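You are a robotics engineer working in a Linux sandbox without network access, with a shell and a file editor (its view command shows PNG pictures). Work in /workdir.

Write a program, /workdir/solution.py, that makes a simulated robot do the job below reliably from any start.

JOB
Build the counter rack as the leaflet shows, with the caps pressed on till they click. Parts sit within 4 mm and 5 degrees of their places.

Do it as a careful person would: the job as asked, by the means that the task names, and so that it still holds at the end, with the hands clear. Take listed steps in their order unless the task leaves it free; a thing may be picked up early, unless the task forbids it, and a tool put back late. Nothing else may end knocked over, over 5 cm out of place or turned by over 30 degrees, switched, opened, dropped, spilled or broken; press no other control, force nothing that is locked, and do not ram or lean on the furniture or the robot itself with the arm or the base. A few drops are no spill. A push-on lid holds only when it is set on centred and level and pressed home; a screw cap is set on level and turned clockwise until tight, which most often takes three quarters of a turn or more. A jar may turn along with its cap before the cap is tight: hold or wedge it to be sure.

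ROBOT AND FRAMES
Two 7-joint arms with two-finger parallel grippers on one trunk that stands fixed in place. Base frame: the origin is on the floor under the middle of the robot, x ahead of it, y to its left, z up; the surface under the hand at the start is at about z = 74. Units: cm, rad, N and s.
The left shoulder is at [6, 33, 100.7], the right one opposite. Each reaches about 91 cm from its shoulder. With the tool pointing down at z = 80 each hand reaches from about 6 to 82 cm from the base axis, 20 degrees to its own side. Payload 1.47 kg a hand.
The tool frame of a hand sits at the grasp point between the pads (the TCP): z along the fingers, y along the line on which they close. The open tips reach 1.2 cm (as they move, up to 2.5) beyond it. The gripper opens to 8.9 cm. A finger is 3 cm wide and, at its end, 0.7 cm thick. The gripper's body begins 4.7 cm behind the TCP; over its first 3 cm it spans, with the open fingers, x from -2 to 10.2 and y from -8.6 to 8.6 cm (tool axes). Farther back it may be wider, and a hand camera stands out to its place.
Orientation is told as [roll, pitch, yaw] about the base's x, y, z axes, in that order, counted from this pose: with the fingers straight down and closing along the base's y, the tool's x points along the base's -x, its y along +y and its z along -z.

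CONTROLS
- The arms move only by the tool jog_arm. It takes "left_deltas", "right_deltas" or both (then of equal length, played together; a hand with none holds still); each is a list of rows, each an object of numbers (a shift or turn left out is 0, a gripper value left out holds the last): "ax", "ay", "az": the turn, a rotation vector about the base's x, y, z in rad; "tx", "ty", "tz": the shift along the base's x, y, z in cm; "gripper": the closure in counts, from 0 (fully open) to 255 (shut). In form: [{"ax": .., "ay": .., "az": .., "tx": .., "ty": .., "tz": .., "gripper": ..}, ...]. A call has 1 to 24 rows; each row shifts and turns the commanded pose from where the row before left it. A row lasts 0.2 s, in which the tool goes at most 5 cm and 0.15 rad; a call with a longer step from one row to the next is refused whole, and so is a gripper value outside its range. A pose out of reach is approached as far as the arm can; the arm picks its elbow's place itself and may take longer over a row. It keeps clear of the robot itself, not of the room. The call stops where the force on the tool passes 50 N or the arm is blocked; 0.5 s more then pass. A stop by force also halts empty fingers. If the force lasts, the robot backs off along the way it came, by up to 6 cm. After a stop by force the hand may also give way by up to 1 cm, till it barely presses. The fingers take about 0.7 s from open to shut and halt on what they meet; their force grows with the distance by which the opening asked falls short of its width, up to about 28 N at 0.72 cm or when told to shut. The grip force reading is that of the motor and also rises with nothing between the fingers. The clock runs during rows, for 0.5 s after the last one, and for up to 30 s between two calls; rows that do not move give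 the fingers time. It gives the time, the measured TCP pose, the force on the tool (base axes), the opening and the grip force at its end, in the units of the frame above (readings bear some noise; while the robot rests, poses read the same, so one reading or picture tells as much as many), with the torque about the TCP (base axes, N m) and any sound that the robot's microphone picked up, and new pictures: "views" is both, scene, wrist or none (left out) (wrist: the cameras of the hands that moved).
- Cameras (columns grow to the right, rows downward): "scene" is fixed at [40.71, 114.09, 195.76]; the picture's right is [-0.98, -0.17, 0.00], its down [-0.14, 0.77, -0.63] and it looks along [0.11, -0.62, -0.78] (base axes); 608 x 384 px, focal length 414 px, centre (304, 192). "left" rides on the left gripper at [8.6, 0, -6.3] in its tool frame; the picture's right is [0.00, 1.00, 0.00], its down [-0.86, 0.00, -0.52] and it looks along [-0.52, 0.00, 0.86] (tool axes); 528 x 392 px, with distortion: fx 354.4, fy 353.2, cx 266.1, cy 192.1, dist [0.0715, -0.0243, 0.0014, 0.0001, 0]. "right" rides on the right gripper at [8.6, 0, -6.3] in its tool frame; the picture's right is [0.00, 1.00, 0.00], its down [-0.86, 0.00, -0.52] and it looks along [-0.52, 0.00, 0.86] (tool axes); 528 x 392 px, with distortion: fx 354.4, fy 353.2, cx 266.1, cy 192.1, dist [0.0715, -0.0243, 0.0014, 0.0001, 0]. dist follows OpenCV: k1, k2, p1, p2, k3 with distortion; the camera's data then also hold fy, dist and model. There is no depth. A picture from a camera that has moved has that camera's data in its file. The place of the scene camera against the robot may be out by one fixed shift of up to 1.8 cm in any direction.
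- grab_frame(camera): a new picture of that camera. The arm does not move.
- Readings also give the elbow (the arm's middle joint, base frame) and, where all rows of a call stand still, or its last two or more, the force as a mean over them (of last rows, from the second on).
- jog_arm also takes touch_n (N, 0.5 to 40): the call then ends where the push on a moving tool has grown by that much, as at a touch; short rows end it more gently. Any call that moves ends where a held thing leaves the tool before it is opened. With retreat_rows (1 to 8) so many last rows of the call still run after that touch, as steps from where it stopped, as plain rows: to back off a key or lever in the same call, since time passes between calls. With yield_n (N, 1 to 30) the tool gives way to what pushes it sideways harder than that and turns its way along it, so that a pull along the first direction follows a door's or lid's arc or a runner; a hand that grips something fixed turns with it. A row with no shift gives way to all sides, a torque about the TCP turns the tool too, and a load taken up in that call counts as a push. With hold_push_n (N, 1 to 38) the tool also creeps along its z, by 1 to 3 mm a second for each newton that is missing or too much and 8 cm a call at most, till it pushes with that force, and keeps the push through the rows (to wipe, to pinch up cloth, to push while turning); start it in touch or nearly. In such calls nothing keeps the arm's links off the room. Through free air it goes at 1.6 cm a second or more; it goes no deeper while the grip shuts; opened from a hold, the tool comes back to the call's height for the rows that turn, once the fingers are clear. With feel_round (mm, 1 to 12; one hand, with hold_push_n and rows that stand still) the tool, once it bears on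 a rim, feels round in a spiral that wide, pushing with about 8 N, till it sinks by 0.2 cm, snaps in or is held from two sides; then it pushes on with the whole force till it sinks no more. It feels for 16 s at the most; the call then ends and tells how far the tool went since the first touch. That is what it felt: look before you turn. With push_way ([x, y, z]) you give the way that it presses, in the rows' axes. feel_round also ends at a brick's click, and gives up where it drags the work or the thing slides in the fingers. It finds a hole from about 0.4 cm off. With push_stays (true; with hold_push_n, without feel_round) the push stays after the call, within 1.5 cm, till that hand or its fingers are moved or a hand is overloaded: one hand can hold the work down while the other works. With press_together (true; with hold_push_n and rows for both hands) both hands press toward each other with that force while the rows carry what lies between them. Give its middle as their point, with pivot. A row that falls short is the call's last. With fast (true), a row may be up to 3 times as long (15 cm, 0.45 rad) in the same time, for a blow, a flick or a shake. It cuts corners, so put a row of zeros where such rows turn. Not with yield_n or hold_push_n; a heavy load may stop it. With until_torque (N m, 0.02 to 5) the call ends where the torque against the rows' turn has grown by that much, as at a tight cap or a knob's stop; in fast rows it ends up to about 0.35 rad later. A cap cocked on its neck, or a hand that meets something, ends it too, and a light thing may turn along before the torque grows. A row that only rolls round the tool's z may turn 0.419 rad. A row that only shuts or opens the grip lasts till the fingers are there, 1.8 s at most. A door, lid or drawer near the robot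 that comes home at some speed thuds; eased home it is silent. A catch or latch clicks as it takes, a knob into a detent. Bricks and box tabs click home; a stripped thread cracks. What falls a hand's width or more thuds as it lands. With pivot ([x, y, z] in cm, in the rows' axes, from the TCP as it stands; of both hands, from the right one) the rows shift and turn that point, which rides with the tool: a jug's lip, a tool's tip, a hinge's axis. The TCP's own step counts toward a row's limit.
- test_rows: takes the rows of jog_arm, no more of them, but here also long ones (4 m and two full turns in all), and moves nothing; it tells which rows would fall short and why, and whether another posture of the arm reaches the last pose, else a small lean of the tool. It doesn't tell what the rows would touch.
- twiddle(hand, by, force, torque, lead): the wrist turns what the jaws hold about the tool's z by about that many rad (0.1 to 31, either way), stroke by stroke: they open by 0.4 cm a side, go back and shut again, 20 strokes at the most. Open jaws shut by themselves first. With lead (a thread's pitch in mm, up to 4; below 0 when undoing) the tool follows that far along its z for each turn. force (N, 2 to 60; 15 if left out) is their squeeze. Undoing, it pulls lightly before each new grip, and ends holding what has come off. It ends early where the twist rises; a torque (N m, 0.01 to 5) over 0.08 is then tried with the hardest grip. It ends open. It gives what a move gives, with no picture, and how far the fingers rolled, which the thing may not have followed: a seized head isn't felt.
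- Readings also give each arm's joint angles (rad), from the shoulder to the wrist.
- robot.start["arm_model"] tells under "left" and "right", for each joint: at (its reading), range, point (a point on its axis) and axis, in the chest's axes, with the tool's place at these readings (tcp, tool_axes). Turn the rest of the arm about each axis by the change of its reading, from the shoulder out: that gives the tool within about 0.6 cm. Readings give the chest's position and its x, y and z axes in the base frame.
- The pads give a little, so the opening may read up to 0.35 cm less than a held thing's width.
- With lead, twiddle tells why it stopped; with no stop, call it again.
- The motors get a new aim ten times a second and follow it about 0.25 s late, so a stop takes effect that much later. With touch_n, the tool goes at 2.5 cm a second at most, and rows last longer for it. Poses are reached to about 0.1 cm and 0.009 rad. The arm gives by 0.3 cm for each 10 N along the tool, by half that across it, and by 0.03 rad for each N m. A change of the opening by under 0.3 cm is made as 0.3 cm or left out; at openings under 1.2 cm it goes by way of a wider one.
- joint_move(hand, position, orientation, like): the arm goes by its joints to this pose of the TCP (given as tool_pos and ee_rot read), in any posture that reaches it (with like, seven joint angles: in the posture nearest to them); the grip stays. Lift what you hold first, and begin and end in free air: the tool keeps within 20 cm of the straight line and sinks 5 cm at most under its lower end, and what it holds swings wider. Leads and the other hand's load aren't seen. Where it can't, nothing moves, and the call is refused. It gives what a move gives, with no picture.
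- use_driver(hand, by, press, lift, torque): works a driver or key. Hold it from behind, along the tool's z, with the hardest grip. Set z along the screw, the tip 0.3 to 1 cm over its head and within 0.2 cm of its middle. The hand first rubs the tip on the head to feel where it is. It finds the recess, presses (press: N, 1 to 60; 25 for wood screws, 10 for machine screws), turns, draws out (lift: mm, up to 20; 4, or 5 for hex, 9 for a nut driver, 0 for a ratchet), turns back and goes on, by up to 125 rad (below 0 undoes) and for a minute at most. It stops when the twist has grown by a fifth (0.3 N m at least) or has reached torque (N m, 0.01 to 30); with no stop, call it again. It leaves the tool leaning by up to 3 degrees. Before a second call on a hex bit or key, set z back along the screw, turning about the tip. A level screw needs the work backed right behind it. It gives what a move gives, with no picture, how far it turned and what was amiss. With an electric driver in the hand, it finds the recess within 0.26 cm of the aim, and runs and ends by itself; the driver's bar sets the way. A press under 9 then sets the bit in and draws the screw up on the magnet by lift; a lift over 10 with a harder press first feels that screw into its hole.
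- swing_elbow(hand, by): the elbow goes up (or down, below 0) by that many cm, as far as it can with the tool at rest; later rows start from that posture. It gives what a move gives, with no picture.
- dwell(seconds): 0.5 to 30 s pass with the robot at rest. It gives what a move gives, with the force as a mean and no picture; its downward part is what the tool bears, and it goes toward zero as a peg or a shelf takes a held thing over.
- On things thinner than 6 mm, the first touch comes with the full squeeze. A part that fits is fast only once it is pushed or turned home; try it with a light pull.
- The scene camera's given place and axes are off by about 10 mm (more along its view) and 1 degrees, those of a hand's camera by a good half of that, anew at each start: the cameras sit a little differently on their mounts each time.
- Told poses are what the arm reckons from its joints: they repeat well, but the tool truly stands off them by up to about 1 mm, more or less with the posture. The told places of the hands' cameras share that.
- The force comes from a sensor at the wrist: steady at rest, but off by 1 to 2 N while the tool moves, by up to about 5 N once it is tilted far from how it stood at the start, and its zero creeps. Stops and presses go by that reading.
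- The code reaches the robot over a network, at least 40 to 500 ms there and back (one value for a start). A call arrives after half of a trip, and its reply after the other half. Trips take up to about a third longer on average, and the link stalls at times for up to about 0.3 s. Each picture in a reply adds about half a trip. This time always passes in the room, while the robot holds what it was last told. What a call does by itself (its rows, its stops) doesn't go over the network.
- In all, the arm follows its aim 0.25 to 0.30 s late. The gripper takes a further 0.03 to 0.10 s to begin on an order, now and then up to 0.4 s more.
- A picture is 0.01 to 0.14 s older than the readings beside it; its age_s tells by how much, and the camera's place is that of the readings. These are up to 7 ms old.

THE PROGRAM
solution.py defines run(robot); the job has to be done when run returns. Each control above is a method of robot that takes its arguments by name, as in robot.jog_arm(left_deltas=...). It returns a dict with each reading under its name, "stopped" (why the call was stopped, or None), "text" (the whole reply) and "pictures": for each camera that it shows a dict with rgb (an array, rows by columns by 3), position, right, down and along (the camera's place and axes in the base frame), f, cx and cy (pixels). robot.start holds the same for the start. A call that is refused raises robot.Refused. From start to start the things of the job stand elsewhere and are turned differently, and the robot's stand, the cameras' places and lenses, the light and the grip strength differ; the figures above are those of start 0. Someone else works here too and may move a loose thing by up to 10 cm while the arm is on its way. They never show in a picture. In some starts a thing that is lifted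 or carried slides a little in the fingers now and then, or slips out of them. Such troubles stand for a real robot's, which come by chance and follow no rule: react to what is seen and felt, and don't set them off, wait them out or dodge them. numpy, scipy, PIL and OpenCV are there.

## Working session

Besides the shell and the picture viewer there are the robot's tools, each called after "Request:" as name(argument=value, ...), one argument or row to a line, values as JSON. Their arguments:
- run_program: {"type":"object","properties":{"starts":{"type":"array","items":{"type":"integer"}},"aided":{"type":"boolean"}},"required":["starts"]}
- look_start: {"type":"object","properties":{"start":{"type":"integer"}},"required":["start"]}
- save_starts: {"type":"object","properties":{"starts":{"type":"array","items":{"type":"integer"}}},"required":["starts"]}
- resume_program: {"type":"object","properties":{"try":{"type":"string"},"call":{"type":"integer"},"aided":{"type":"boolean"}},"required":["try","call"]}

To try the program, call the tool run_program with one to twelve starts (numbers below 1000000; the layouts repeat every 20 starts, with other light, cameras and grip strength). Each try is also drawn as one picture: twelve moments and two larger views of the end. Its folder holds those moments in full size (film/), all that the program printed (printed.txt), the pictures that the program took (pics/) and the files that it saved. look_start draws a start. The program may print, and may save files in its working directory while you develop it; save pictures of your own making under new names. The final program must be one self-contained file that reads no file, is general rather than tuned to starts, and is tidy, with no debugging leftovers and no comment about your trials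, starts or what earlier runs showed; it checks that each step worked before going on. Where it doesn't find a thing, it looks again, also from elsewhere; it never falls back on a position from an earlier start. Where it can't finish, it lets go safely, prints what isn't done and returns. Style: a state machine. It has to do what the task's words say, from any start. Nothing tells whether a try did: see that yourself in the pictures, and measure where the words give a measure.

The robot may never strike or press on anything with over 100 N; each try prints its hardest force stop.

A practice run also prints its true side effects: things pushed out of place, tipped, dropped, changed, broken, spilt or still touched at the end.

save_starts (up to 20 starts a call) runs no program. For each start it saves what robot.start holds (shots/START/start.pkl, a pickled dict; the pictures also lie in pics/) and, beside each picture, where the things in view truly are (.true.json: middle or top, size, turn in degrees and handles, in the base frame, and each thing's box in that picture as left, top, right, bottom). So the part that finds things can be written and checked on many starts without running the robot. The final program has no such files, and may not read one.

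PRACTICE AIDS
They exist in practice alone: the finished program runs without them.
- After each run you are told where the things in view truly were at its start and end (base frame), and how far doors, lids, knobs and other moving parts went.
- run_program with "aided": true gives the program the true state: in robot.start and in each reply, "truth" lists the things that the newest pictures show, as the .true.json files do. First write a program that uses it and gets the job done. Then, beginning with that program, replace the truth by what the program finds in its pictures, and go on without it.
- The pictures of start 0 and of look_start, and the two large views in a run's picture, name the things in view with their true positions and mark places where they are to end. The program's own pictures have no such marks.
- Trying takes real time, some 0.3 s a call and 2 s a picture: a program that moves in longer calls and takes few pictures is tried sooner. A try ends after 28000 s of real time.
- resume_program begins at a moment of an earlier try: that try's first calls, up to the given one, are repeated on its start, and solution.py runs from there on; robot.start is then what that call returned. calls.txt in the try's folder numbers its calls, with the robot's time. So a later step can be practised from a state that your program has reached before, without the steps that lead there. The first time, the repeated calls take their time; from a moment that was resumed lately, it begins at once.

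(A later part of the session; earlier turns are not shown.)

Request:
run_program(
  starts=[100,101,102,103,104,105,106,107,108,109,110,111],
)

```text
start 100: the program ran to its end; ended at 1678 s after 1015 calls; force stops 0; side effects: none; picture: runs/026_start100/film.png
truly, at the start (base frame, cm): rack upright middle [61.4, 42.8, 84.7], turned 154.0 degrees; rack beam middle [66.7, -15.3, 75.1], turned -3.0 degrees; rack upright middle [41.8, 12.4, 84.7], turned -64.0 degrees; rack beam middle [67.8, -20.8, 75.1], turned 1.0 degrees; rack upright middle [63.7, 67.8, 75.7], turned 78.0 degrees; rack beam middle [69.0, -24.5, 75.1], turned 0.0 degrees; rack upright middle [90.3, 8.5, 84.7], turned -64.0 degrees; rack beam middle [67.7, -28.7, 75.1], turned -174.0 degrees; rack deck middle [69.8, 32.2, 75.4], turned 1.0 degrees; rack deck middle [54.2, -42.1, 75.4], turned -16.0 degrees; upright cap middle [54.7, 0.6, 74.9], turned 67.0 degrees; upright cap middle [44.5, 19.4, 74.9], turned -55.0 degrees; upright cap middle [49.5, -16.8, 74.9], turned 4.0 degrees; upright cap middle [56.7, 14.5, 74.9], turned -92.0 degrees; rack plinth middle [71.0, 5.0, 75.9], turned -90.0 degrees
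truly, at the end (base frame, cm): rack upright middle [77.5, -7.7, 85.9], turned 90.0 degrees; rack upright middle [77.5, 17.8, 85.9], turned -90.0 degrees; rack upright middle [64.5, -7.8, 85.9], turned 90.0 degrees; rack beam middle [64.5, 5.0, 91.8], turned 90.0 degrees; rack upright middle [64.5, 17.8, 85.9], turned -90.0 degrees; rack beam middle [64.5, 4.9, 81.3], turned -90.0 degrees; rack deck middle [71.0, 5.0, 93.5], turned 90.0 degrees; rack deck middle [71.1, 4.9, 83.0], turned 90.0 degrees; upright cap middle [77.5, 18.4, 96.3], turned 0.0 degrees; upright cap middle [64.5, 18.4, 96.3], turned 0.0 degrees; upright cap middle [77.6, -8.4, 96.3], turned -91.0 degrees; upright cap middle [64.5, -8.4, 96.3], turned -91.0 degrees
The far left upright is in.
The far right upright is in.
INSERT: the upright slipped out of the fingers
The near left upright is in.
HAND_OVER: the upright slipped out of the fingers
PICK: the upright slipped out of the fingers
The near right upright is in.
PICK: the beam slipped out of the fingers
The lower far beam is in.
The lower near beam is in.
The lower deck is in.
The upper far beam is in.
The upper near beam is in.
The upper deck is in.
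The cap of the far left upright is in.
The cap of the far left upright has clicked.
The cap of the far right upright is in.
The cap of the far right upright has clicked.
The cap of the near left upright is in.
The cap of the near left upright has clicked.
The cap of the near right upright is in.
The cap of the near right upright has clicked.
The rack is built.

start 101: the program ran to its end; ended at 1341 s after 760 calls; force stops 0; side effects: none; picture: runs/026_start101/film.png
truly, at the start (base frame, cm): rack upright middle [74.8, 52.6, 84.7], turned -8.0 degrees; rack beam middle [38.2, -2.7, 75.1], turned -7.0 degrees; rack upright middle [83.5, 16.2, 84.7], turned 126.0 degrees; rack beam middle [70.1, -23.6, 75.1], turned 11.0 degrees; rack upright middle [73.5, 29.2, 77.8], turned -178.0 degrees; rack beam middle [64.3, -29.0, 75.1], turned 0.0 degrees; rack upright middle [65.0, 53.3, 84.7], turned -45.0 degrees; rack beam middle [61.1, -34.4, 75.1], turned -8.0 degrees; rack deck middle [67.8, 28.3, 75.4], turned 2.0 degrees; rack deck middle [62.8, -50.7, 75.4], turned -154.0 degrees; upright cap middle [48.2, 4.4, 74.9], turned 114.0 degrees; upright cap middle [82.7, 9.8, 74.9], turned -126.0 degrees; upright cap middle [42.9, -27.2, 74.9], turned 75.0 degrees; upright cap middle [51.5, 14.4, 74.9], turned 54.0 degrees; rack plinth middle [66.0, 0.0, 75.9], turned -90.0 degrees; upright holder middle [65.5, 43.0, 75.5], turned -90.0 degrees
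truly, at the end (base frame, cm): rack upright middle [59.5, 12.8, 85.9], turned -90.0 degrees; rack beam middle [72.6, 0.0, 81.3], turned -90.0 degrees; rack upright middle [72.6, -12.7, 86.0], turned 90.0 degrees; rack beam middle [72.6, 0.0, 91.8], turned 90.0 degrees; rack upright middle [59.5, -12.7, 85.9], turned 90.0 degrees; rack beam middle [59.5, 0.0, 91.8], turned 90.0 degrees; rack upright middle [72.5, 12.8, 85.9], turned -90.0 degrees; rack beam middle [59.5, 0.0, 81.3], turned -90.0 degrees; rack deck middle [66.2, -0.1, 93.5], turned 90.0 degrees; rack deck middle [66.1, -0.1, 83.0], turned -90.0 degrees; upright cap middle [59.5, 13.4, 96.3], turned 90.0 degrees; upright cap middle [59.4, -13.4, 96.3], turned 0.0 degrees; upright cap middle [72.6, -13.4, 96.3], turned -180.0 degrees; upright cap middle [72.5, 13.5, 96.3], turned 0.0 degrees
The far left upright is in.
The far right upright is in.
The near left upright is in.
The near right upright is in.
The lower far beam is in.
The lower near beam is in.
The lower deck is in.
The upper far beam is in.
The upper near beam is in.
The upper deck is in.
The cap of the far left upright is in.
The cap of the far left upright has clicked.
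The cap of the far right upright is in.
The cap of the far right upright has clicked.
The cap of the near left upright is in.
The cap of the near left upright has clicked.
The cap of the near right upright is in.
The cap of the near right upright has clicked.
The rack is built.

start 102: the program ran to its end; ended at 1671 s after 1055 calls; force stops 0; side effects: none; picture: runs/026_start102/film.png
truly, at the start (base frame, cm): rack upright middle [82.3, 33.4, 84.7], turned -22.0 degrees; rack beam middle [66.3, -19.9, 75.1], turned 6.0 degrees; rack upright middle [47.9, 32.3, 84.7], turned -95.0 degrees; rack beam middle [36.1, -11.9, 75.1], turned -85.0 degrees; rack upright middle [79.5, 40.5, 84.7], turned 111.0 degrees; rack beam middle [65.1, -25.4, 75.1], turned -1.0 degrees; rack upright middle [58.0, 35.4, 77.8], turned 164.0 degrees; rack beam middle [55.5, -30.6, 75.1], turned -3.0 degrees; rack deck middle [64.9, 31.3, 75.4], turned -6.0 degrees; rack deck middle [45.7, -48.3, 75.4], turned 44.0 degrees; upright cap middle [42.3, 46.9, 74.9], turned 127.0 degrees; upright cap middle [51.9, 4.3, 74.9], turned -161.0 degrees; upright cap middle [49.2, 14.0, 74.9], turned 159.0 degrees; upright cap middle [85.4, 9.3, 74.9], turned -180.0 degrees; rack plinth middle [66.0, 5.0, 75.9], turned -90.0 degrees
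truly, at the end (base frame, cm): rack upright middle [59.5, 17.7, 85.9], turned -90.0 degrees; rack beam middle [72.6, 5.0, 91.8], turned 90.0 degrees; rack upright middle [72.5, 17.8, 85.9], turned -90.0 degrees; rack beam middle [72.6, 5.0, 81.3], turned -90.0 degrees; rack upright middle [72.5, -7.7, 85.9], turned 89.0 degrees; rack beam middle [59.5, 5.0, 91.8], turned 90.0 degrees; rack upright middle [59.5, -7.8, 85.9], turned 90.0 degrees; rack beam middle [59.5, 4.9, 81.3], turned -90.0 degrees; rack deck middle [66.1, 4.9, 93.5], turned 90.0 degrees; rack deck middle [66.1, 5.0, 83.0], turned -90.0 degrees; upright cap middle [72.6, -8.4, 96.3], turned -1.0 degrees; upright cap middle [59.5, 18.4, 96.3], turned -179.0 degrees; upright cap middle [72.6, 18.5, 96.4], turned 90.0 degrees; upright cap middle [59.5, -8.5, 96.3], turned -2.0 degrees
PICK: the left hand did not get hold of the cap
PICK: the cap is no longer where it was
The far left upright is in.
The far right upright is in.
The near left upright is in.
The near right upright is in.
The lower far beam is in.
The lower near beam is in.
The lower deck is in.
The upper far beam is in.
The upper near beam is in.
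The upper deck is in.
The cap of the far left upright is in.
The cap of the far left upright has clicked.
The cap of the far right upright is in.
The cap of the far right upright has clicked.
SURVEY: not yet found: cap
The cap of the near left upright is in.
The cap of the near left upright has clicked.
PICK: the cap is no longer where it was
PICK: the cap has been shifted
The cap of the near right upright is in.
The cap of the near right upright has clicked.
The rack is built.

start 103: the program ran to its end; ended at 1871 s after 1006 calls; force stops 0; side effects: none; picture: runs/026_start103/film.png
truly, at the start (base frame, cm): rack upright middle [56.3, 15.0, 84.7], turned 145.0 degrees; rack beam middle [70.5, -21.2, 75.1], turned 2.0 degrees; rack upright middle [80.7, 50.5, 84.7], turned 31.0 degrees; rack beam middle [69.0, -25.5, 75.1], turned 3.0 degrees; rack upright middle [41.2, 38.0, 84.7], turned -152.0 degrees; rack beam middle [64.7, -30.6, 75.1], turned 2.0 degrees; rack upright middle [56.8, 31.3, 84.7], turned 40.0 degrees; rack beam middle [70.9, -35.8, 75.1], turned -1.0 degrees; rack deck middle [76.4, 26.6, 75.4], turned 6.0 degrees; rack deck middle [65.7, -49.7, 75.4], turned -156.0 degrees; upright cap middle [87.3, 2.3, 74.9], turned -120.0 degrees; upright cap middle [56.3, -0.1, 74.9], turned 175.0 degrees; upright cap middle [55.3, -7.2, 74.9], turned -9.0 degrees; upright cap middle [51.2, -1.6, 74.9], turned -1.0 degrees
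truly, at the end (base frame, cm): rack upright middle [77.5, 12.8, 85.9], turned -90.0 degrees; rack beam middle [64.5, 0.0, 91.8], turned 90.0 degrees; rack upright middle [64.5, -12.8, 85.9], turned 90.0 degrees; rack beam middle [77.6, 0.1, 91.8], turned 90.0 degrees; rack upright middle [77.6, -12.7, 85.9], turned 90.0 degrees; rack upright middle [64.5, 12.7, 85.9], turned -90.0 degrees; rack beam middle [64.5, 0.0, 81.3], turned 90.0 degrees; rack deck middle [71.1, -0.1, 93.5], turned 90.0 degrees; rack deck middle [71.1, 0.1, 83.0], turned -90.0 degrees; upright cap middle [64.5, 13.4, 96.3], turned 1.0 degrees; upright cap middle [64.5, -13.4, 96.3], turned -180.0 degrees; upright cap middle [77.6, -13.3, 96.4], turned -90.0 degrees; upright cap middle [77.5, 13.5, 96.3], turned 0.0 degrees
The far left upright is in.
The far right upright is in.
The near left upright is in.
The near right upright is in.
The lower far beam is in.
The lower near beam is in.
The lower deck is in.
The upper far beam is in.
The upper near beam is in.
The upper deck is in.
The cap of the far left upright is in.
The cap of the far left upright has clicked.
The cap of the far right upright is in.
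The cap of the far right upright has clicked.
The cap of the near left upright is in.
The cap of the near left upright has clicked.
The cap of the near right upright is in.
The cap of the near right upright has clicked.
The rack is built.

start 104: the program ran to its end; ended at 1209 s after 720 calls; force stops 0; side effects: none; picture: runs/026_start104/film.png
truly, at the start (base frame, cm): rack upright middle [84.7, 40.2, 84.7], turned 102.0 degrees; rack beam middle [58.1, -30.4, 75.1], turned -1.0 degrees; rack upright middle [36.7, 13.2, 84.7], turned -73.0 degrees; rack beam middle [63.6, -36.3, 75.1], turned -1.0 degrees; rack upright middle [52.2, 40.9, 84.7], turned -82.0 degrees; rack beam middle [63.3, -40.2, 75.1], turned 2.0 degrees; rack upright middle [44.5, 25.8, 84.7], turned -139.0 degrees; rack beam middle [59.7, -44.5, 75.1], turned -1.0 degrees; rack deck middle [74.5, 16.0, 75.4], turned 2.0 degrees; rack deck middle [51.9, -56.3, 75.4], turned 178.0 degrees; upright cap middle [46.2, 7.5, 74.9], turned 121.0 degrees; upright cap middle [84.8, -16.9, 74.9], turned 170.0 degrees; upright cap middle [52.4, 1.1, 74.9], turned -80.0 degrees; upright cap middle [50.5, -12.0, 74.9], turned -171.0 degrees; rack plinth middle [66.0, -10.0, 75.9], turned -90.0 degrees
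truly, at the end (base frame, cm): rack upright middle [59.5, -22.8, 85.9], turned 90.0 degrees; rack beam middle [59.5, -10.0, 91.8], turned 90.0 degrees; rack upright middle [72.5, 2.8, 85.9], turned -90.0 degrees; rack beam middle [72.6, -10.0, 91.8], turned 90.0 degrees; rack upright middle [59.5, 2.7, 85.9], turned -91.0 degrees; rack beam middle [59.5, -10.1, 81.3], turned -90.0 degrees; rack upright middle [72.5, -22.8, 85.9], turned 90.0 degrees; rack beam middle [72.5, -10.0, 81.3], turned 90.0 degrees; rack deck middle [66.1, -10.1, 93.5], turned -90.0 degrees; rack deck middle [66.0, -10.0, 83.0], turned -90.0 degrees; upright cap middle [72.5, 3.4, 96.3], turned 90.0 degrees; upright cap middle [59.5, 3.4, 96.3], turned -1.0 degrees; upright cap middle [59.4, -23.5, 96.3], turned 180.0 degrees; upright cap middle [72.5, -23.4, 96.4], turned 180.0 degrees
The far left upright is in.
The far right upright is in.
The near left upright is in.
The near right upright is in.
The lower far beam is in.
The lower near beam is in.
The lower deck is in.
The upper far beam is in.
The upper near beam is in.
The upper deck is in.
The cap of the far left upright is in.
The cap of the far left upright has clicked.
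The cap of the far right upright is in.
The cap of the far right upright has clicked.
The cap of the near left upright is in.
The cap of the near left upright has clicked.
The cap of the near right upright is in.
The cap of the near right upright has clicked.
The rack is built.

start 105: the program ran to its end; ended at 1227 s after 729 calls; force stops 0; side effects: none; picture: runs/026_start105/film.png
truly, at the start (base frame, cm): rack upright middle [45.5, 48.8, 84.7], turned 130.0 degrees; rack beam middle [64.5, -20.2, 75.1], turned 1.0 degrees; rack upright middle [88.9, 31.3, 84.7], turned -83.0 degrees; rack beam middle [64.3, -24.9, 75.1], turned -7.0 degrees; rack upright middle [92.5, 47.5, 84.7], turned 81.0 degrees; rack beam middle [57.0, -30.3, 75.1], turned 1.0 degrees; rack upright middle [59.6, 63.1, 75.7], turned 90.0 degrees; rack beam middle [54.9, -36.0, 75.1], turned -175.0 degrees; rack deck middle [68.2, 26.5, 75.4], turned -1.0 degrees; rack deck middle [63.8, -52.3, 75.4], turned 123.0 degrees; upright cap middle [46.1, -16.6, 74.9], turned -40.0 degrees; upright cap middle [50.7, 33.7, 74.9], turned -39.0 degrees; upright cap middle [53.5, 23.7, 74.9], turned -173.0 degrees; upright cap middle [42.6, 2.3, 74.9], turned -87.0 degrees; rack plinth middle [66.0, 0.0, 75.9], turned -90.0 degrees
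truly, at the end (base frame, cm): rack upright middle [72.5, 12.8, 85.9], turned -90.0 degrees; rack beam middle [59.5, 0.0, 91.8], turned 90.0 degrees; rack upright middle [59.5, 12.8, 85.9], turned -90.0 degrees; rack beam middle [72.5, 0.0, 91.8], turned 90.0 degrees; rack upright middle [72.5, -12.7, 85.9], turned 90.0 degrees; rack upright middle [59.5, -12.8, 85.9], turned 90.0 degrees; rack beam middle [59.5, 0.0, 81.3], turned -90.0 degrees; rack deck middle [66.1, -0.1, 93.5], turned 90.0 degrees; rack deck middle [66.0, 0.1, 83.0], turned -90.0 degrees; upright cap middle [72.6, -13.3, 96.3], turned -180.0 degrees; upright cap middle [59.5, 13.4, 96.3], turned -90.0 degrees; upright cap middle [59.5, -13.4, 96.3], turned -180.0 degrees; upright cap middle [72.5, 13.5, 96.3], turned -180.0 degrees; upright holder middle [64.2, 47.2, 75.5], turned -79.0 degrees
The far left upright is in.
The far right upright is in.
The near left upright is in.
The near right upright is in.
The lower far beam is in.
The lower near beam is in.
The lower deck is in.
The upper far beam is in.
The upper near beam is in.
The upper deck is in.
The cap of the far left upright is in.
The cap of the far left upright has clicked.
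The cap of the far right upright is in.
The cap of the far right upright has clicked.
The cap of the near left upright is in.
The cap of the near left upright has clicked.
The cap of the near right upright is in.
The cap of the near right upright has clicked.
The rack is built.

start 106: the program ran to its end; ended at 1660 s after 918 calls; force stops 0; side effects: none; picture: runs/026_start106/film.png
truly, at the start (base frame, cm): rack upright middle [91.3, 19.7, 84.7], turned -24.0 degrees; rack beam middle [67.9, -16.5, 75.1], turned 3.0 degrees; rack upright middle [84.6, 44.6, 84.7], turned 25.0 degrees; rack beam middle [65.0, -20.1, 75.1], turned 0.0 degrees; rack upright middle [85.6, 37.6, 84.7], turned 28.0 degrees; rack beam middle [63.9, -23.5, 75.1], turned 0.0 degrees; rack upright middle [45.1, 33.9, 84.7], turned 51.0 degrees; rack beam middle [59.2, -30.5, 75.1], turned -178.0 degrees; rack deck middle [64.1, 31.6, 75.4], turned -6.0 degrees; rack deck middle [48.7, -47.0, 75.4], turned -74.0 degrees; upright cap middle [47.0, 15.4, 74.9], turned 148.0 degrees; upright cap middle [47.6, 26.9, 74.9], turned -137.0 degrees; upright cap middle [40.1, 20.5, 74.9], turned -177.0 degrees; upright cap middle [48.4, 4.6, 74.9], turned -86.0 degrees; rack plinth middle [66.0, 5.0, 75.9], turned -90.0 degrees
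truly, at the end (base frame, cm): rack upright middle [59.5, -7.7, 85.9], turned 90.0 degrees; rack beam middle [59.5, 5.0, 81.3], turned -90.0 degrees; rack upright middle [59.5, 17.8, 85.9], turned -90.0 degrees; rack beam middle [59.5, 5.0, 91.8], turned 90.0 degrees; rack upright middle [72.6, -7.7, 86.0], turned 90.0 degrees; rack beam middle [72.6, 5.0, 91.8], turned 90.0 degrees; rack upright middle [72.5, 17.8, 85.9], turned -90.0 degrees; rack beam middle [72.6, 5.0, 81.3], turned -90.0 degrees; rack deck middle [66.1, 5.0, 93.5], turned 90.0 degrees; rack deck middle [66.0, 5.0, 83.0], turned 90.0 degrees; upright cap middle [72.5, 18.5, 96.3], turned 90.0 degrees; upright cap middle [59.5, 18.4, 96.3], turned 180.0 degrees; upright cap middle [72.6, -8.4, 96.3], turned 180.0 degrees; upright cap middle [59.4, -8.4, 96.3], turned -90.0 degrees; upright holder middle [65.5, 48.0, 75.5], turned -90.0 degrees
The far left upright is in.
The far right upright is in.
The near left upright is in.
HAND_OVER: the upright slipped out of the fingers
The near right upright is in.
The lower far beam is in.
The lower near beam is in.
The lower deck is in.
The upper far beam is in.
The upper near beam is in.
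The upper deck is in.
PICK: the left hand did not get hold of the cap
The cap of the far left upright is in.
The cap of the far left upright has clicked.
PICK: the cap is no longer where it was
The cap of the far right upright is in.
The cap of the far right upright has clicked.
The cap of the near left upright is in.
The cap of the near left upright has clicked.
The cap of the near right upright is in.
The cap of the near right upright has clicked.
The rack is built.

start 107: the program ran to its end; ended at 1437 s after 709 calls; force stops 0; side effects: none; picture: runs/026_start107/film.png
truly, at the start (base frame, cm): rack upright middle [71.9, 44.2, 84.7], turned 122.0 degrees; rack beam middle [64.6, -29.4, 75.1], turned 4.0 degrees; rack upright middle [52.1, 39.9, 84.7], turned 90.0 degrees; rack beam middle [68.0, -34.9, 75.1], turned -8.0 degrees; rack upright middle [57.0, 27.4, 84.7], turned 96.0 degrees; rack beam middle [63.5, -40.9, 75.1], turned 1.0 degrees; rack upright middle [92.5, 29.2, 84.7], turned 138.0 degrees; rack beam middle [64.3, -44.7, 75.1], turned 1.0 degrees; rack deck middle [60.9, 15.8, 75.4], turned -4.0 degrees; rack deck middle [61.4, -60.5, 75.4], turned -118.0 degrees; upright cap middle [85.2, -3.7, 74.9], turned 122.0 degrees; upright cap middle [52.9, -5.8, 74.9], turned 24.0 degrees; upright cap middle [35.8, -17.1, 74.9], turned 37.0 degrees; upright cap middle [50.5, -22.1, 74.9], turned 157.0 degrees; upright holder middle [65.5, 33.0, 75.5], turned -90.0 degrees; rack plinth middle [66.0, -10.0, 75.9], turned -90.0 degrees
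truly, at the end (base frame, cm): rack upright middle [59.5, 2.7, 85.9], turned -90.0 degrees; rack upright middle [72.6, -22.8, 86.0], turned 90.0 degrees; rack beam middle [72.6, -10.1, 81.3], turned 90.0 degrees; rack upright middle [72.5, 2.7, 85.9], turned -90.0 degrees; rack beam middle [72.6, -10.0, 91.8], turned 90.0 degrees; rack upright middle [59.4, -22.8, 86.0], turned 90.0 degrees; rack beam middle [59.5, -10.0, 81.3], turned -90.0 degrees; rack deck middle [66.0, -10.1, 93.5], turned -90.0 degrees; rack deck middle [66.1, -10.1, 83.0], turned -90.0 degrees; upright cap middle [72.6, -23.4, 96.3], turned 180.0 degrees; upright cap middle [59.4, -23.5, 96.3], turned -89.0 degrees; upright cap middle [72.5, 3.4, 96.3], turned -179.0 degrees; upright cap middle [59.5, 3.4, 96.3], turned 180.0 degrees; upright holder middle [65.5, 33.0, 75.5], turned -90.0 degrees
The far left upright is in.
The far right upright is in.
The near left upright is in.
The near right upright is in.
The lower far beam is in.
The lower near beam is in.
INSERT: the deck has slid in the fingers
The lower deck is in.
The upper far beam is in.
The upper near beam is in.
The upper deck is in.
The cap of the far left upright is in.
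The cap of the far left upright has clicked.
The cap of the far right upright is in.
The cap of the far right upright has clicked.
The cap of the near left upright is in.
The cap of the near left upright has clicked.
The cap of the near right upright is in.
The cap of the near right upright has clicked.
The rack is built.

start 108: the program ran to its end; ended at 1128 s after 623 calls; force stops 0; side effects: none; picture: runs/026_start108/film.png
truly, at the start (base frame, cm): rack upright middle [72.5, 46.5, 84.7], turned 129.0 degrees; rack beam middle [62.6, -26.2, 75.1], turned 0.0 degrees; rack upright middle [61.9, 41.6, 85.5], turned 73.0 degrees; rack beam middle [59.1, -30.4, 75.1], turned 0.0 degrees; rack upright middle [81.8, 13.7, 84.7], turned 151.0 degrees; rack beam middle [50.3, -44.4, 75.1], turned -178.0 degrees; rack upright middle [75.4, 36.7, 84.7], turned 162.0 degrees; rack beam middle [60.4, -39.0, 75.1], turned -1.0 degrees; rack deck middle [59.5, 23.9, 75.4], turned 2.0 degrees; rack deck middle [68.4, -60.1, 75.4], turned 21.0 degrees; upright cap middle [39.4, -10.8, 74.9], turned -74.0 degrees; upright cap middle [86.1, -0.9, 74.9], turned 63.0 degrees; upright cap middle [48.3, -15.4, 74.9], turned -37.0 degrees; upright cap middle [39.6, -20.5, 74.9], turned -104.0 degrees; rack plinth middle [66.0, -5.0, 75.9], turned -90.0 degrees
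truly, at the end (base frame, cm): rack upright middle [59.5, -17.8, 85.9], turned 90.0 degrees; rack beam middle [59.5, -5.1, 91.8], turned -90.0 degrees; rack upright middle [72.5, 7.8, 85.9], turned -90.0 degrees; rack upright middle [59.5, 7.7, 85.9], turned -90.0 degrees; rack upright middle [72.5, -17.7, 85.9], turned 90.0 degrees; rack beam middle [59.5, -5.0, 81.3], turned -90.0 degrees; rack deck middle [66.1, -4.8, 93.5], turned -90.0 degrees; rack deck middle [66.0, -4.9, 83.0], turned 90.0 degrees; upright cap middle [59.5, 8.3, 96.4], turned -180.0 degrees; upright cap middle [72.5, 8.4, 96.3], turned 90.0 degrees; upright cap middle [59.5, -18.5, 96.3], turned -1.0 degrees; upright cap middle [72.5, -18.4, 96.3], turned 0.0 degrees; upright holder middle [54.4, 41.5, 75.5], turned -110.0 degrees
The far left upright is in.
The far right upright is in.
The near left upright is in.
The near right upright is in.
The lower far beam is in.
The lower near beam is in.
The lower deck is in.
The upper far beam is in.
The upper near beam is in.
The upper deck is in.
The cap of the far left upright is in.
The cap of the far left upright has clicked.
The cap of the far right upright is in.
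The cap of the far right upright has clicked.
The cap of the near left upright is in.
The cap of the near left upright has clicked.
The cap of the near right upright is in.
The cap of the near right upright has clicked.
The rack is built.

start 109: the program ran to its end; ended at 703 s after 330 calls; force stops 0; side effects: none; picture: runs/026_start109/film.png
truly, at the start (base frame, cm): rack upright middle [90.6, 49.9, 84.7], turned 93.0 degrees; rack beam middle [61.7, -9.7, 75.1], turned -1.0 degrees; rack upright middle [42.3, 58.9, 84.7], turned 124.0 degrees; rack beam middle [63.1, -14.9, 75.1], turned -1.0 degrees; rack upright middle [61.5, 64.5, 84.7], turned -10.0 degrees; rack beam middle [64.0, -19.5, 75.1], turned 0.0 degrees; rack upright middle [58.9, 35.5, 84.7], turned 106.0 degrees; rack beam middle [62.0, -23.5, 75.1], turned -2.0 degrees; rack deck middle [79.8, 38.4, 75.4], turned 6.0 degrees; rack deck middle [61.7, -40.2, 75.4], turned 52.0 degrees; upright cap middle [52.6, 13.3, 74.9], turned 173.0 degrees; upright cap middle [52.5, 1.4, 74.9], turned -122.0 degrees; upright cap middle [44.8, 25.3, 74.9], turned 52.0 degrees; upright cap middle [43.0, -13.4, 74.9], turned 122.0 degrees; rack plinth middle [66.0, 10.0, 75.9], turned -90.0 degrees
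truly, at the end (base frame, cm): rack upright middle [97.9, 31.9, 75.0], turned 29.0 degrees; rack beam middle [61.7, -9.7, 75.1], turned -1.0 degrees; rack upright middle [59.5, 22.8, 85.9], turned -90.0 degrees; rack beam middle [63.1, -14.9, 75.1], turned -1.0 degrees; rack upright middle [72.5, 22.8, 85.9], turned -90.0 degrees; rack beam middle [64.0, -19.5, 75.1], turned 0.0 degrees; rack upright middle [72.5, -2.8, 85.9], turned 90.0 degrees; rack beam middle [62.0, -23.5, 75.1], turned -2.0 degrees; rack deck middle [79.8, 38.4, 75.4], turned 6.0 degrees; rack deck middle [61.7, -40.2, 75.4], turned 52.0 degrees; upright cap middle [52.6, 13.3, 74.9], turned 173.0 degrees; upright cap middle [52.5, 1.4, 74.9], turned -122.0 degrees; upright cap middle [44.8, 25.3, 74.9], turned 52.0 degrees; upright cap middle [43.0, -13.4, 74.9], turned 122.0 degrees
The far left upright is in.
The far right upright is in.
The near left upright is in.
INSERT: the upright slipped out of the fingers
SURVEY: not yet found: upright
SURVEY: not yet found: upright
SURVEY: not yet found: upright
SURVEY: not yet found: upright
Not done: near right upright, lower far beam, lower near beam, lower deck, upper far beam, upper near beam, upper deck, cap of the far left upright, cap of the far right upright, cap of the near left upright, cap of the near right upright.

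start 110: the program ran to its end; ended at 1195 s after 664 calls; force stops 0; side effects: none; picture: runs/026_start110/film.png
truly, at the start (base frame, cm): rack upright middle [59.1, 51.9, 84.7], turned -71.0 degrees; rack beam middle [61.4, -20.3, 75.1], turned 8.0 degrees; rack upright middle [69.8, 50.8, 84.7], turned 131.0 degrees; rack beam middle [64.0, -25.0, 75.1], turned 0.0 degrees; rack upright middle [85.2, 36.8, 84.7], turned -41.0 degrees; rack beam middle [52.1, -29.3, 75.1], turned -175.0 degrees; rack upright middle [65.1, 27.5, 84.7], turned -89.0 degrees; rack beam middle [59.4, -35.4, 75.1], turned 6.0 degrees; rack deck middle [89.6, 23.7, 75.4], turned -12.0 degrees; rack deck middle [60.8, -50.4, 75.4], turned -157.0 degrees; upright cap middle [40.5, -7.5, 74.9], turned 138.0 degrees; upright cap middle [57.4, 26.9, 74.9], turned -5.0 degrees; upright cap middle [48.6, 0.4, 74.9], turned 28.0 degrees; upright cap middle [41.2, 10.8, 74.9], turned -26.0 degrees; rack plinth middle [66.0, 0.0, 75.9], turned -90.0 degrees
truly, at the end (base frame, cm): rack upright middle [72.5, 12.8, 85.9], turned -90.0 degrees; rack beam middle [59.5, 0.1, 91.8], turned 90.0 degrees; rack upright middle [72.6, -12.7, 86.0], turned 90.0 degrees; rack upright middle [59.5, -12.7, 85.9], turned 90.0 degrees; rack upright middle [59.5, 12.8, 85.9], turned -90.0 degrees; rack beam middle [59.5, 0.0, 81.3], turned 90.0 degrees; rack deck middle [66.1, 0.1, 93.5], turned -90.0 degrees; rack deck middle [66.1, 0.0, 83.0], turned -90.0 degrees; upright cap middle [72.5, 13.5, 96.3], turned -90.0 degrees; upright cap middle [59.5, 13.5, 96.3], turned 0.0 degrees; upright cap middle [59.4, -13.3, 96.3], turned 0.0 degrees; upright cap middle [72.6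, -13.3, 96.3], turned -90.0 degrees; upright holder middle [65.5, 43.0, 75.5], turned -90.0 degrees
The far left upright is in.
The far right upright is in.
The near left upright is in.
The near right upright is in.
The lower far beam is in.
The lower near beam is in.
The lower deck is in.
The upper far beam is in.
The upper near beam is in.
The upper deck is in.
The cap of the far left upright is in.
The cap of the far left upright has clicked.
The cap of the far right upright is in.
The cap of the far right upright has clicked.
The cap of the near left upright is in.
The cap of the near left upright has clicked.
The cap of the near right upright is in.
The cap of the near right upright has clicked.
The rack is built.

start 111: the program ran to its end; ended at 1537 s after 943 calls; force stops 0; side effects: none; picture: runs/026_start111/film.png
truly, at the start (base frame, cm): rack upright middle [42.7, 31.0, 84.7], turned 26.0 degrees; rack beam middle [65.0, -16.6, 75.1], turned 0.0 degrees; rack upright middle [48.7, 19.0, 84.7], turned 84.0 degrees; rack beam middle [63.9, -21.0, 75.1], turned 4.0 degrees; rack upright middle [91.2, 40.1, 84.7], turned 36.0 degrees; rack beam middle [41.1, -2.3, 75.1], turned 59.0 degrees; rack upright middle [38.5, 22.0, 84.7], turned -131.0 degrees; rack beam middle [60.8, -31.9, 75.1], turned -3.0 degrees; rack deck middle [75.4, 33.2, 75.4], turned -1.0 degrees; rack deck middle [63.6, -43.8, 75.4], turned 9.0 degrees; upright cap middle [58.4, 40.9, 74.9], turned 71.0 degrees; upright cap middle [48.9, 32.0, 74.9], turned -98.0 degrees; upright cap middle [41.0, -24.8, 74.9], turned -167.0 degrees; upright cap middle [44.9, 12.3, 74.9], turned 154.0 degrees; rack plinth middle [66.0, 5.0, 75.9], turned -90.0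 degrees
truly, at the end (base frame, cm): rack upright middle [71.5, -8.3, 85.9], turned 88.0 degrees; rack beam middle [58.9, 5.0, 91.8], turned 87.0 degrees; rack upright middle [72.5, 17.2, 85.9], turned -92.0 degrees; rack upright middle [59.5, 17.8, 85.9], turned -92.0 degrees; rack upright middle [58.4, -7.8, 85.9], turned 88.0 degrees; rack beam middle [59.0, 5.0, 81.3], turned -92.0 degrees; rack deck middle [65.5, 4.8, 93.5], turned 88.0 degrees; rack deck middle [65.5, 4.7, 83.0], turned 87.0 degrees; upright cap middle [58.4, -8.5, 96.3], turned -1.0 degrees; upright cap middle [71.5, -8.9, 96.3], turned 178.0 degrees; upright cap middle [59.5, 18.4, 96.3], turned 88.0 degrees; upright cap middle [72.5, 17.9, 96.3], turned 88.0 degrees; upright holder middle [65.5, 48.0, 75.5], turned -90.0 degrees
The far left upright is in.
INSERT: the upright does not sit right as the far right upright
SURVEY: not yet found: upright
The far right upright is in.
The near left upright is in.
The near right upright is in.
The lower far beam is in.
The lower near beam is in.
INSERT: the deck slipped out of the fingers
The lower deck is in.
The upper far beam is in.
The upper near beam is in.
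The upper deck is in.
The cap of the far left upright is in.
The cap of the far left upright has clicked.
The cap of the far right upright is in.
The cap of the far right upright has clicked.
The cap of the near left upright is in.
The cap of the near left upright has clicked.
The cap of the near right upright is in.
The cap of the near right upright has clicked.
The rack is built.
```

```bash
cd /workdir && cat dev/sl && grep -a -n "!!" runs/026_start109/log.txt | cut -c1-200; grep -a -B32 -A14 "slipped out" runs/026_start109/log.txt | cut -c1-230 | head -70
```

```text
#!/bin/bash
# short log: sl RUN FROM TO [width] [regex to leave out]
awk -v a=$2 -v b=$3 '{n=substr($1,2)+0; if(n>=a&&n<=b)print}' /workdir/runs/$1/log.txt | grep -v "\] ROUTE\|\] CHOOSE\|\] PICK\|\] INSERT\|\] RECOVER\|\] HAND_OVER\|\] SET_DOWN" | grep -v -E "${5:-zzzz}" | sed -e 's/  */ /g' -e 's/\[ /[/g' -e 's/-0\.\([] ]\)/0\1/g' -e 's/0\.\([] ]\)/0\1/g' -e 's/ \]/]/g' -e 's/\([[ -]\)0\./\1./g' -e 's/ 0 0 0\]/]/' -e 's/^\[\([0-9]*\) [0-9]*s\]/\1/' | cut -c1-${4:-190}
130:[118 243s] !! INSERT the upright slipped out of the fingers sup 0.44 n 145
171:[167 311s] !! SURVEY not yet found: upright sup 0.23 n 190
202:[206 387s] !! SURVEY not yet found: upright sup 0.20 n 221
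248:[270 534s] !! SURVEY not yet found: upright sup 0.25 n 278
269:[299 598s] !! SURVEY not yet found: upright sup 0.24 n 247
[93 200s]     move R  -> [50.55 11.79 83.77] F [-0.7 -0.8  0.3] op 1.45  
[94 203s]     move R  -> [57.12 10.8  92.02] F [-0.6  0.   0.3] op 1.45  
[96 203s]   load [92, 95] 96 [-0.14 -0.3  -0.2 ] [ 0.1  0.2 -1.2] sup 0.50 n 272
[96 203s]   work [-0.15 -0.24 -0.18] [ 0.1  0.3 -0.7]  
[97 206s]     jog L [ 0.1   0.33  0.21 -0.   -0.01  0.01] -> [59.47 24.46 93.71] F [ 0.3 -0.2 -1.7] op 2.01  
[98 211s]     jog L [ 0.   0.  -6.3  0.   0.  -0. ] -> [59.5  24.49 87.72] F [ 0.3  0.  -0.3] op 2.01 STOP stopped in row 21 (left hand 
[98 211s]   settle True height 0.05 -> 0.05 to end [ 0.02 -0.02 -0.05] [ 0.1 -0.2  0.2]
[99 212s]     jog L G166 -> [59.5  24.49 87.72] F [ 0.3 -0.3 -0.2] op 3.13  
[100 216s]     jog L [-0.05  5.68  5.63  0.    0.    0.  ] -> [59.43 30.18 93.35] F [ 0.3 -0.2 -0.5] op 3.13  
[102 216s]   seated [101, 102] [-0.02 -0.04  0.03] [-0.1 -0.   0.2] misfit 0.06 
[102 216s] CHOOSE cpu 51
[102 216s] PICK cpu 51
[102 216s]   pick left upright [90.77 49.35 84.75] cost 3.8 at [ 0.    0.87 12.  ] z [-0.   -0.87 -0.5 ] y [1. 0. 0.] 2.0
[103 219s]     move R  -> [ 58.08 -22.76 106.96] F [-0.2 -0.5  0.7] op 1.45  
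[104 222s]     move R  -> [ 46.79 -53.54 108.47] F [-0.1  0.2  0.2] op 1.45  
[105 224s]     move L  -> [76.3  35.23 86.84] F [ 0.2 -0.3 -0.1] op 3.13  
[106 225s]     move L  -> [79.3  37.59 87.01] F [ 0.2 -0.2 -0.2] op 3.13  
[107 226s]     move L  -> [81.55 40.51 87.74] F [ 0.4 -0.4 -0.1] op 3.13  
[108 227s]     move L  -> [82.82 44.37 88.76] F [ 0.   0.  -0.4] op 3.13  
[109 229s]     move L  -> [83.   48.74 90.11] F [ 0.4 -0.2 -0.2] op 3.13  
[110 230s]     jog L G94 -> [83.03 48.88 90.07] F [ 0.4 -0.3  0. ] op 5.64  
[111 230s]   loose upright [-0.36 -0.19  0.  ] [-0.  -0.   0.2] sup 0.44 n 145 
[112 232s]     jog L [ 2.4  -0.03 -1.6  -0.    0.    0.  ] -> [85.43 48.81 88.45] F [ 0.4 -0.2  0.1] op 5.64  
[113 235s]     jog L [ 4.15  0.29 -2.4   0.    0.    0.  ] -> [89.6  49.04 86.04] F [ 0.6 -0.1 -0.1] op 5.64  
[114 236s]     jog L G255 -> [89.59 49.09 86.07] F [ 0.6  0.  -0.1] op 2.01  
[115 239s]     jog L [ 0.   0.   4.5 -0.   0.   0. ] -> [89.54 49.13 90.57] F [ 0.5 -0.2 -1.5] op 2.01  
[115 239s] ROUTE cpu 51
[115 239s] INSERT cpu 51
[115 239s]   put left near right upright [59.55 -3.57 75.2 ] cost 1.5 drop 0.0 z [ 0.87 -0.   -0.5 ]
[116 241s]     move L  -> [89.88 45.69 95.69] F [ 0.4 -0.1 -1.2] op 2.01  
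[117 242s]     move L  -> [ 89.32  42.42 100.41] F [ 1.   0.2 -2.1] op 2.04  
[118 243s]     move L  -> [ 89.29  42.54 100.32] F [ 0.4  0.1 -0.6] op 0.0 STOP stopped (left hand): the held thing left the tool; the commanded pose is now the measured one 
[118 243s] !! INSERT the upright slipped out of the fingers sup 0.44 n 145
[118 243s] RECOVER cpu 52
[118 243s] SURVEY cpu 52
[119 245s]     move L  -> [ 89.93  42.47 102.91] F [ 0.4 -0.3 -0.1] op 0.0  
[120 246s]     move L  -> [ 90.13  42.53 106.18] F [ 0.1 -0.1 -0.1] op 0.0  
[121 248s]     move L  -> [ 89.99  42.52 110.12] F [ 0.5 -0.6 -0.1] op 0.0  
[122 250s]     move L  -> [ 89.3   42.53 114.65] F [ 0.4 -0.3  0. ] op 0.0  
[123 251s]     move L  -> [ 86.93  41.77 117.58] F [ 0.  -0.5  0.3] op 0.0  
[124 253s]     move L  -> [ 83.27  41.97 119.95] F [ 0.2 -0.2 -0.3] op 0.0  
[125 254s]     move L  -> [ 78.29  43.16 121.63] F [ 0.3 -0.1  0. ] op 0.0  
[126 255s]     move L  -> [ 72.19  45.06 122.65] F [ 0.  -0.1 -0.2] op 0.0  
[127 257s]     move L  -> [ 57.09  50.29 123.74] F [ 0.3 -0.1 -0.1] op 0.0  
[128 259s]     move L  -> [ 48.25  52.91 123.88] F [ 0.3 -0.1 -0.3] op 0.0  
[129 260s]     move L  -> [ 38.93  55.16 123.99] F [-0.7 -0.3  0.7] op 0.0  
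[130 262s]     move R  -> [ 46.76 -53.51 114.71] F [0.1 0.2 0.1] op 1.45  
```

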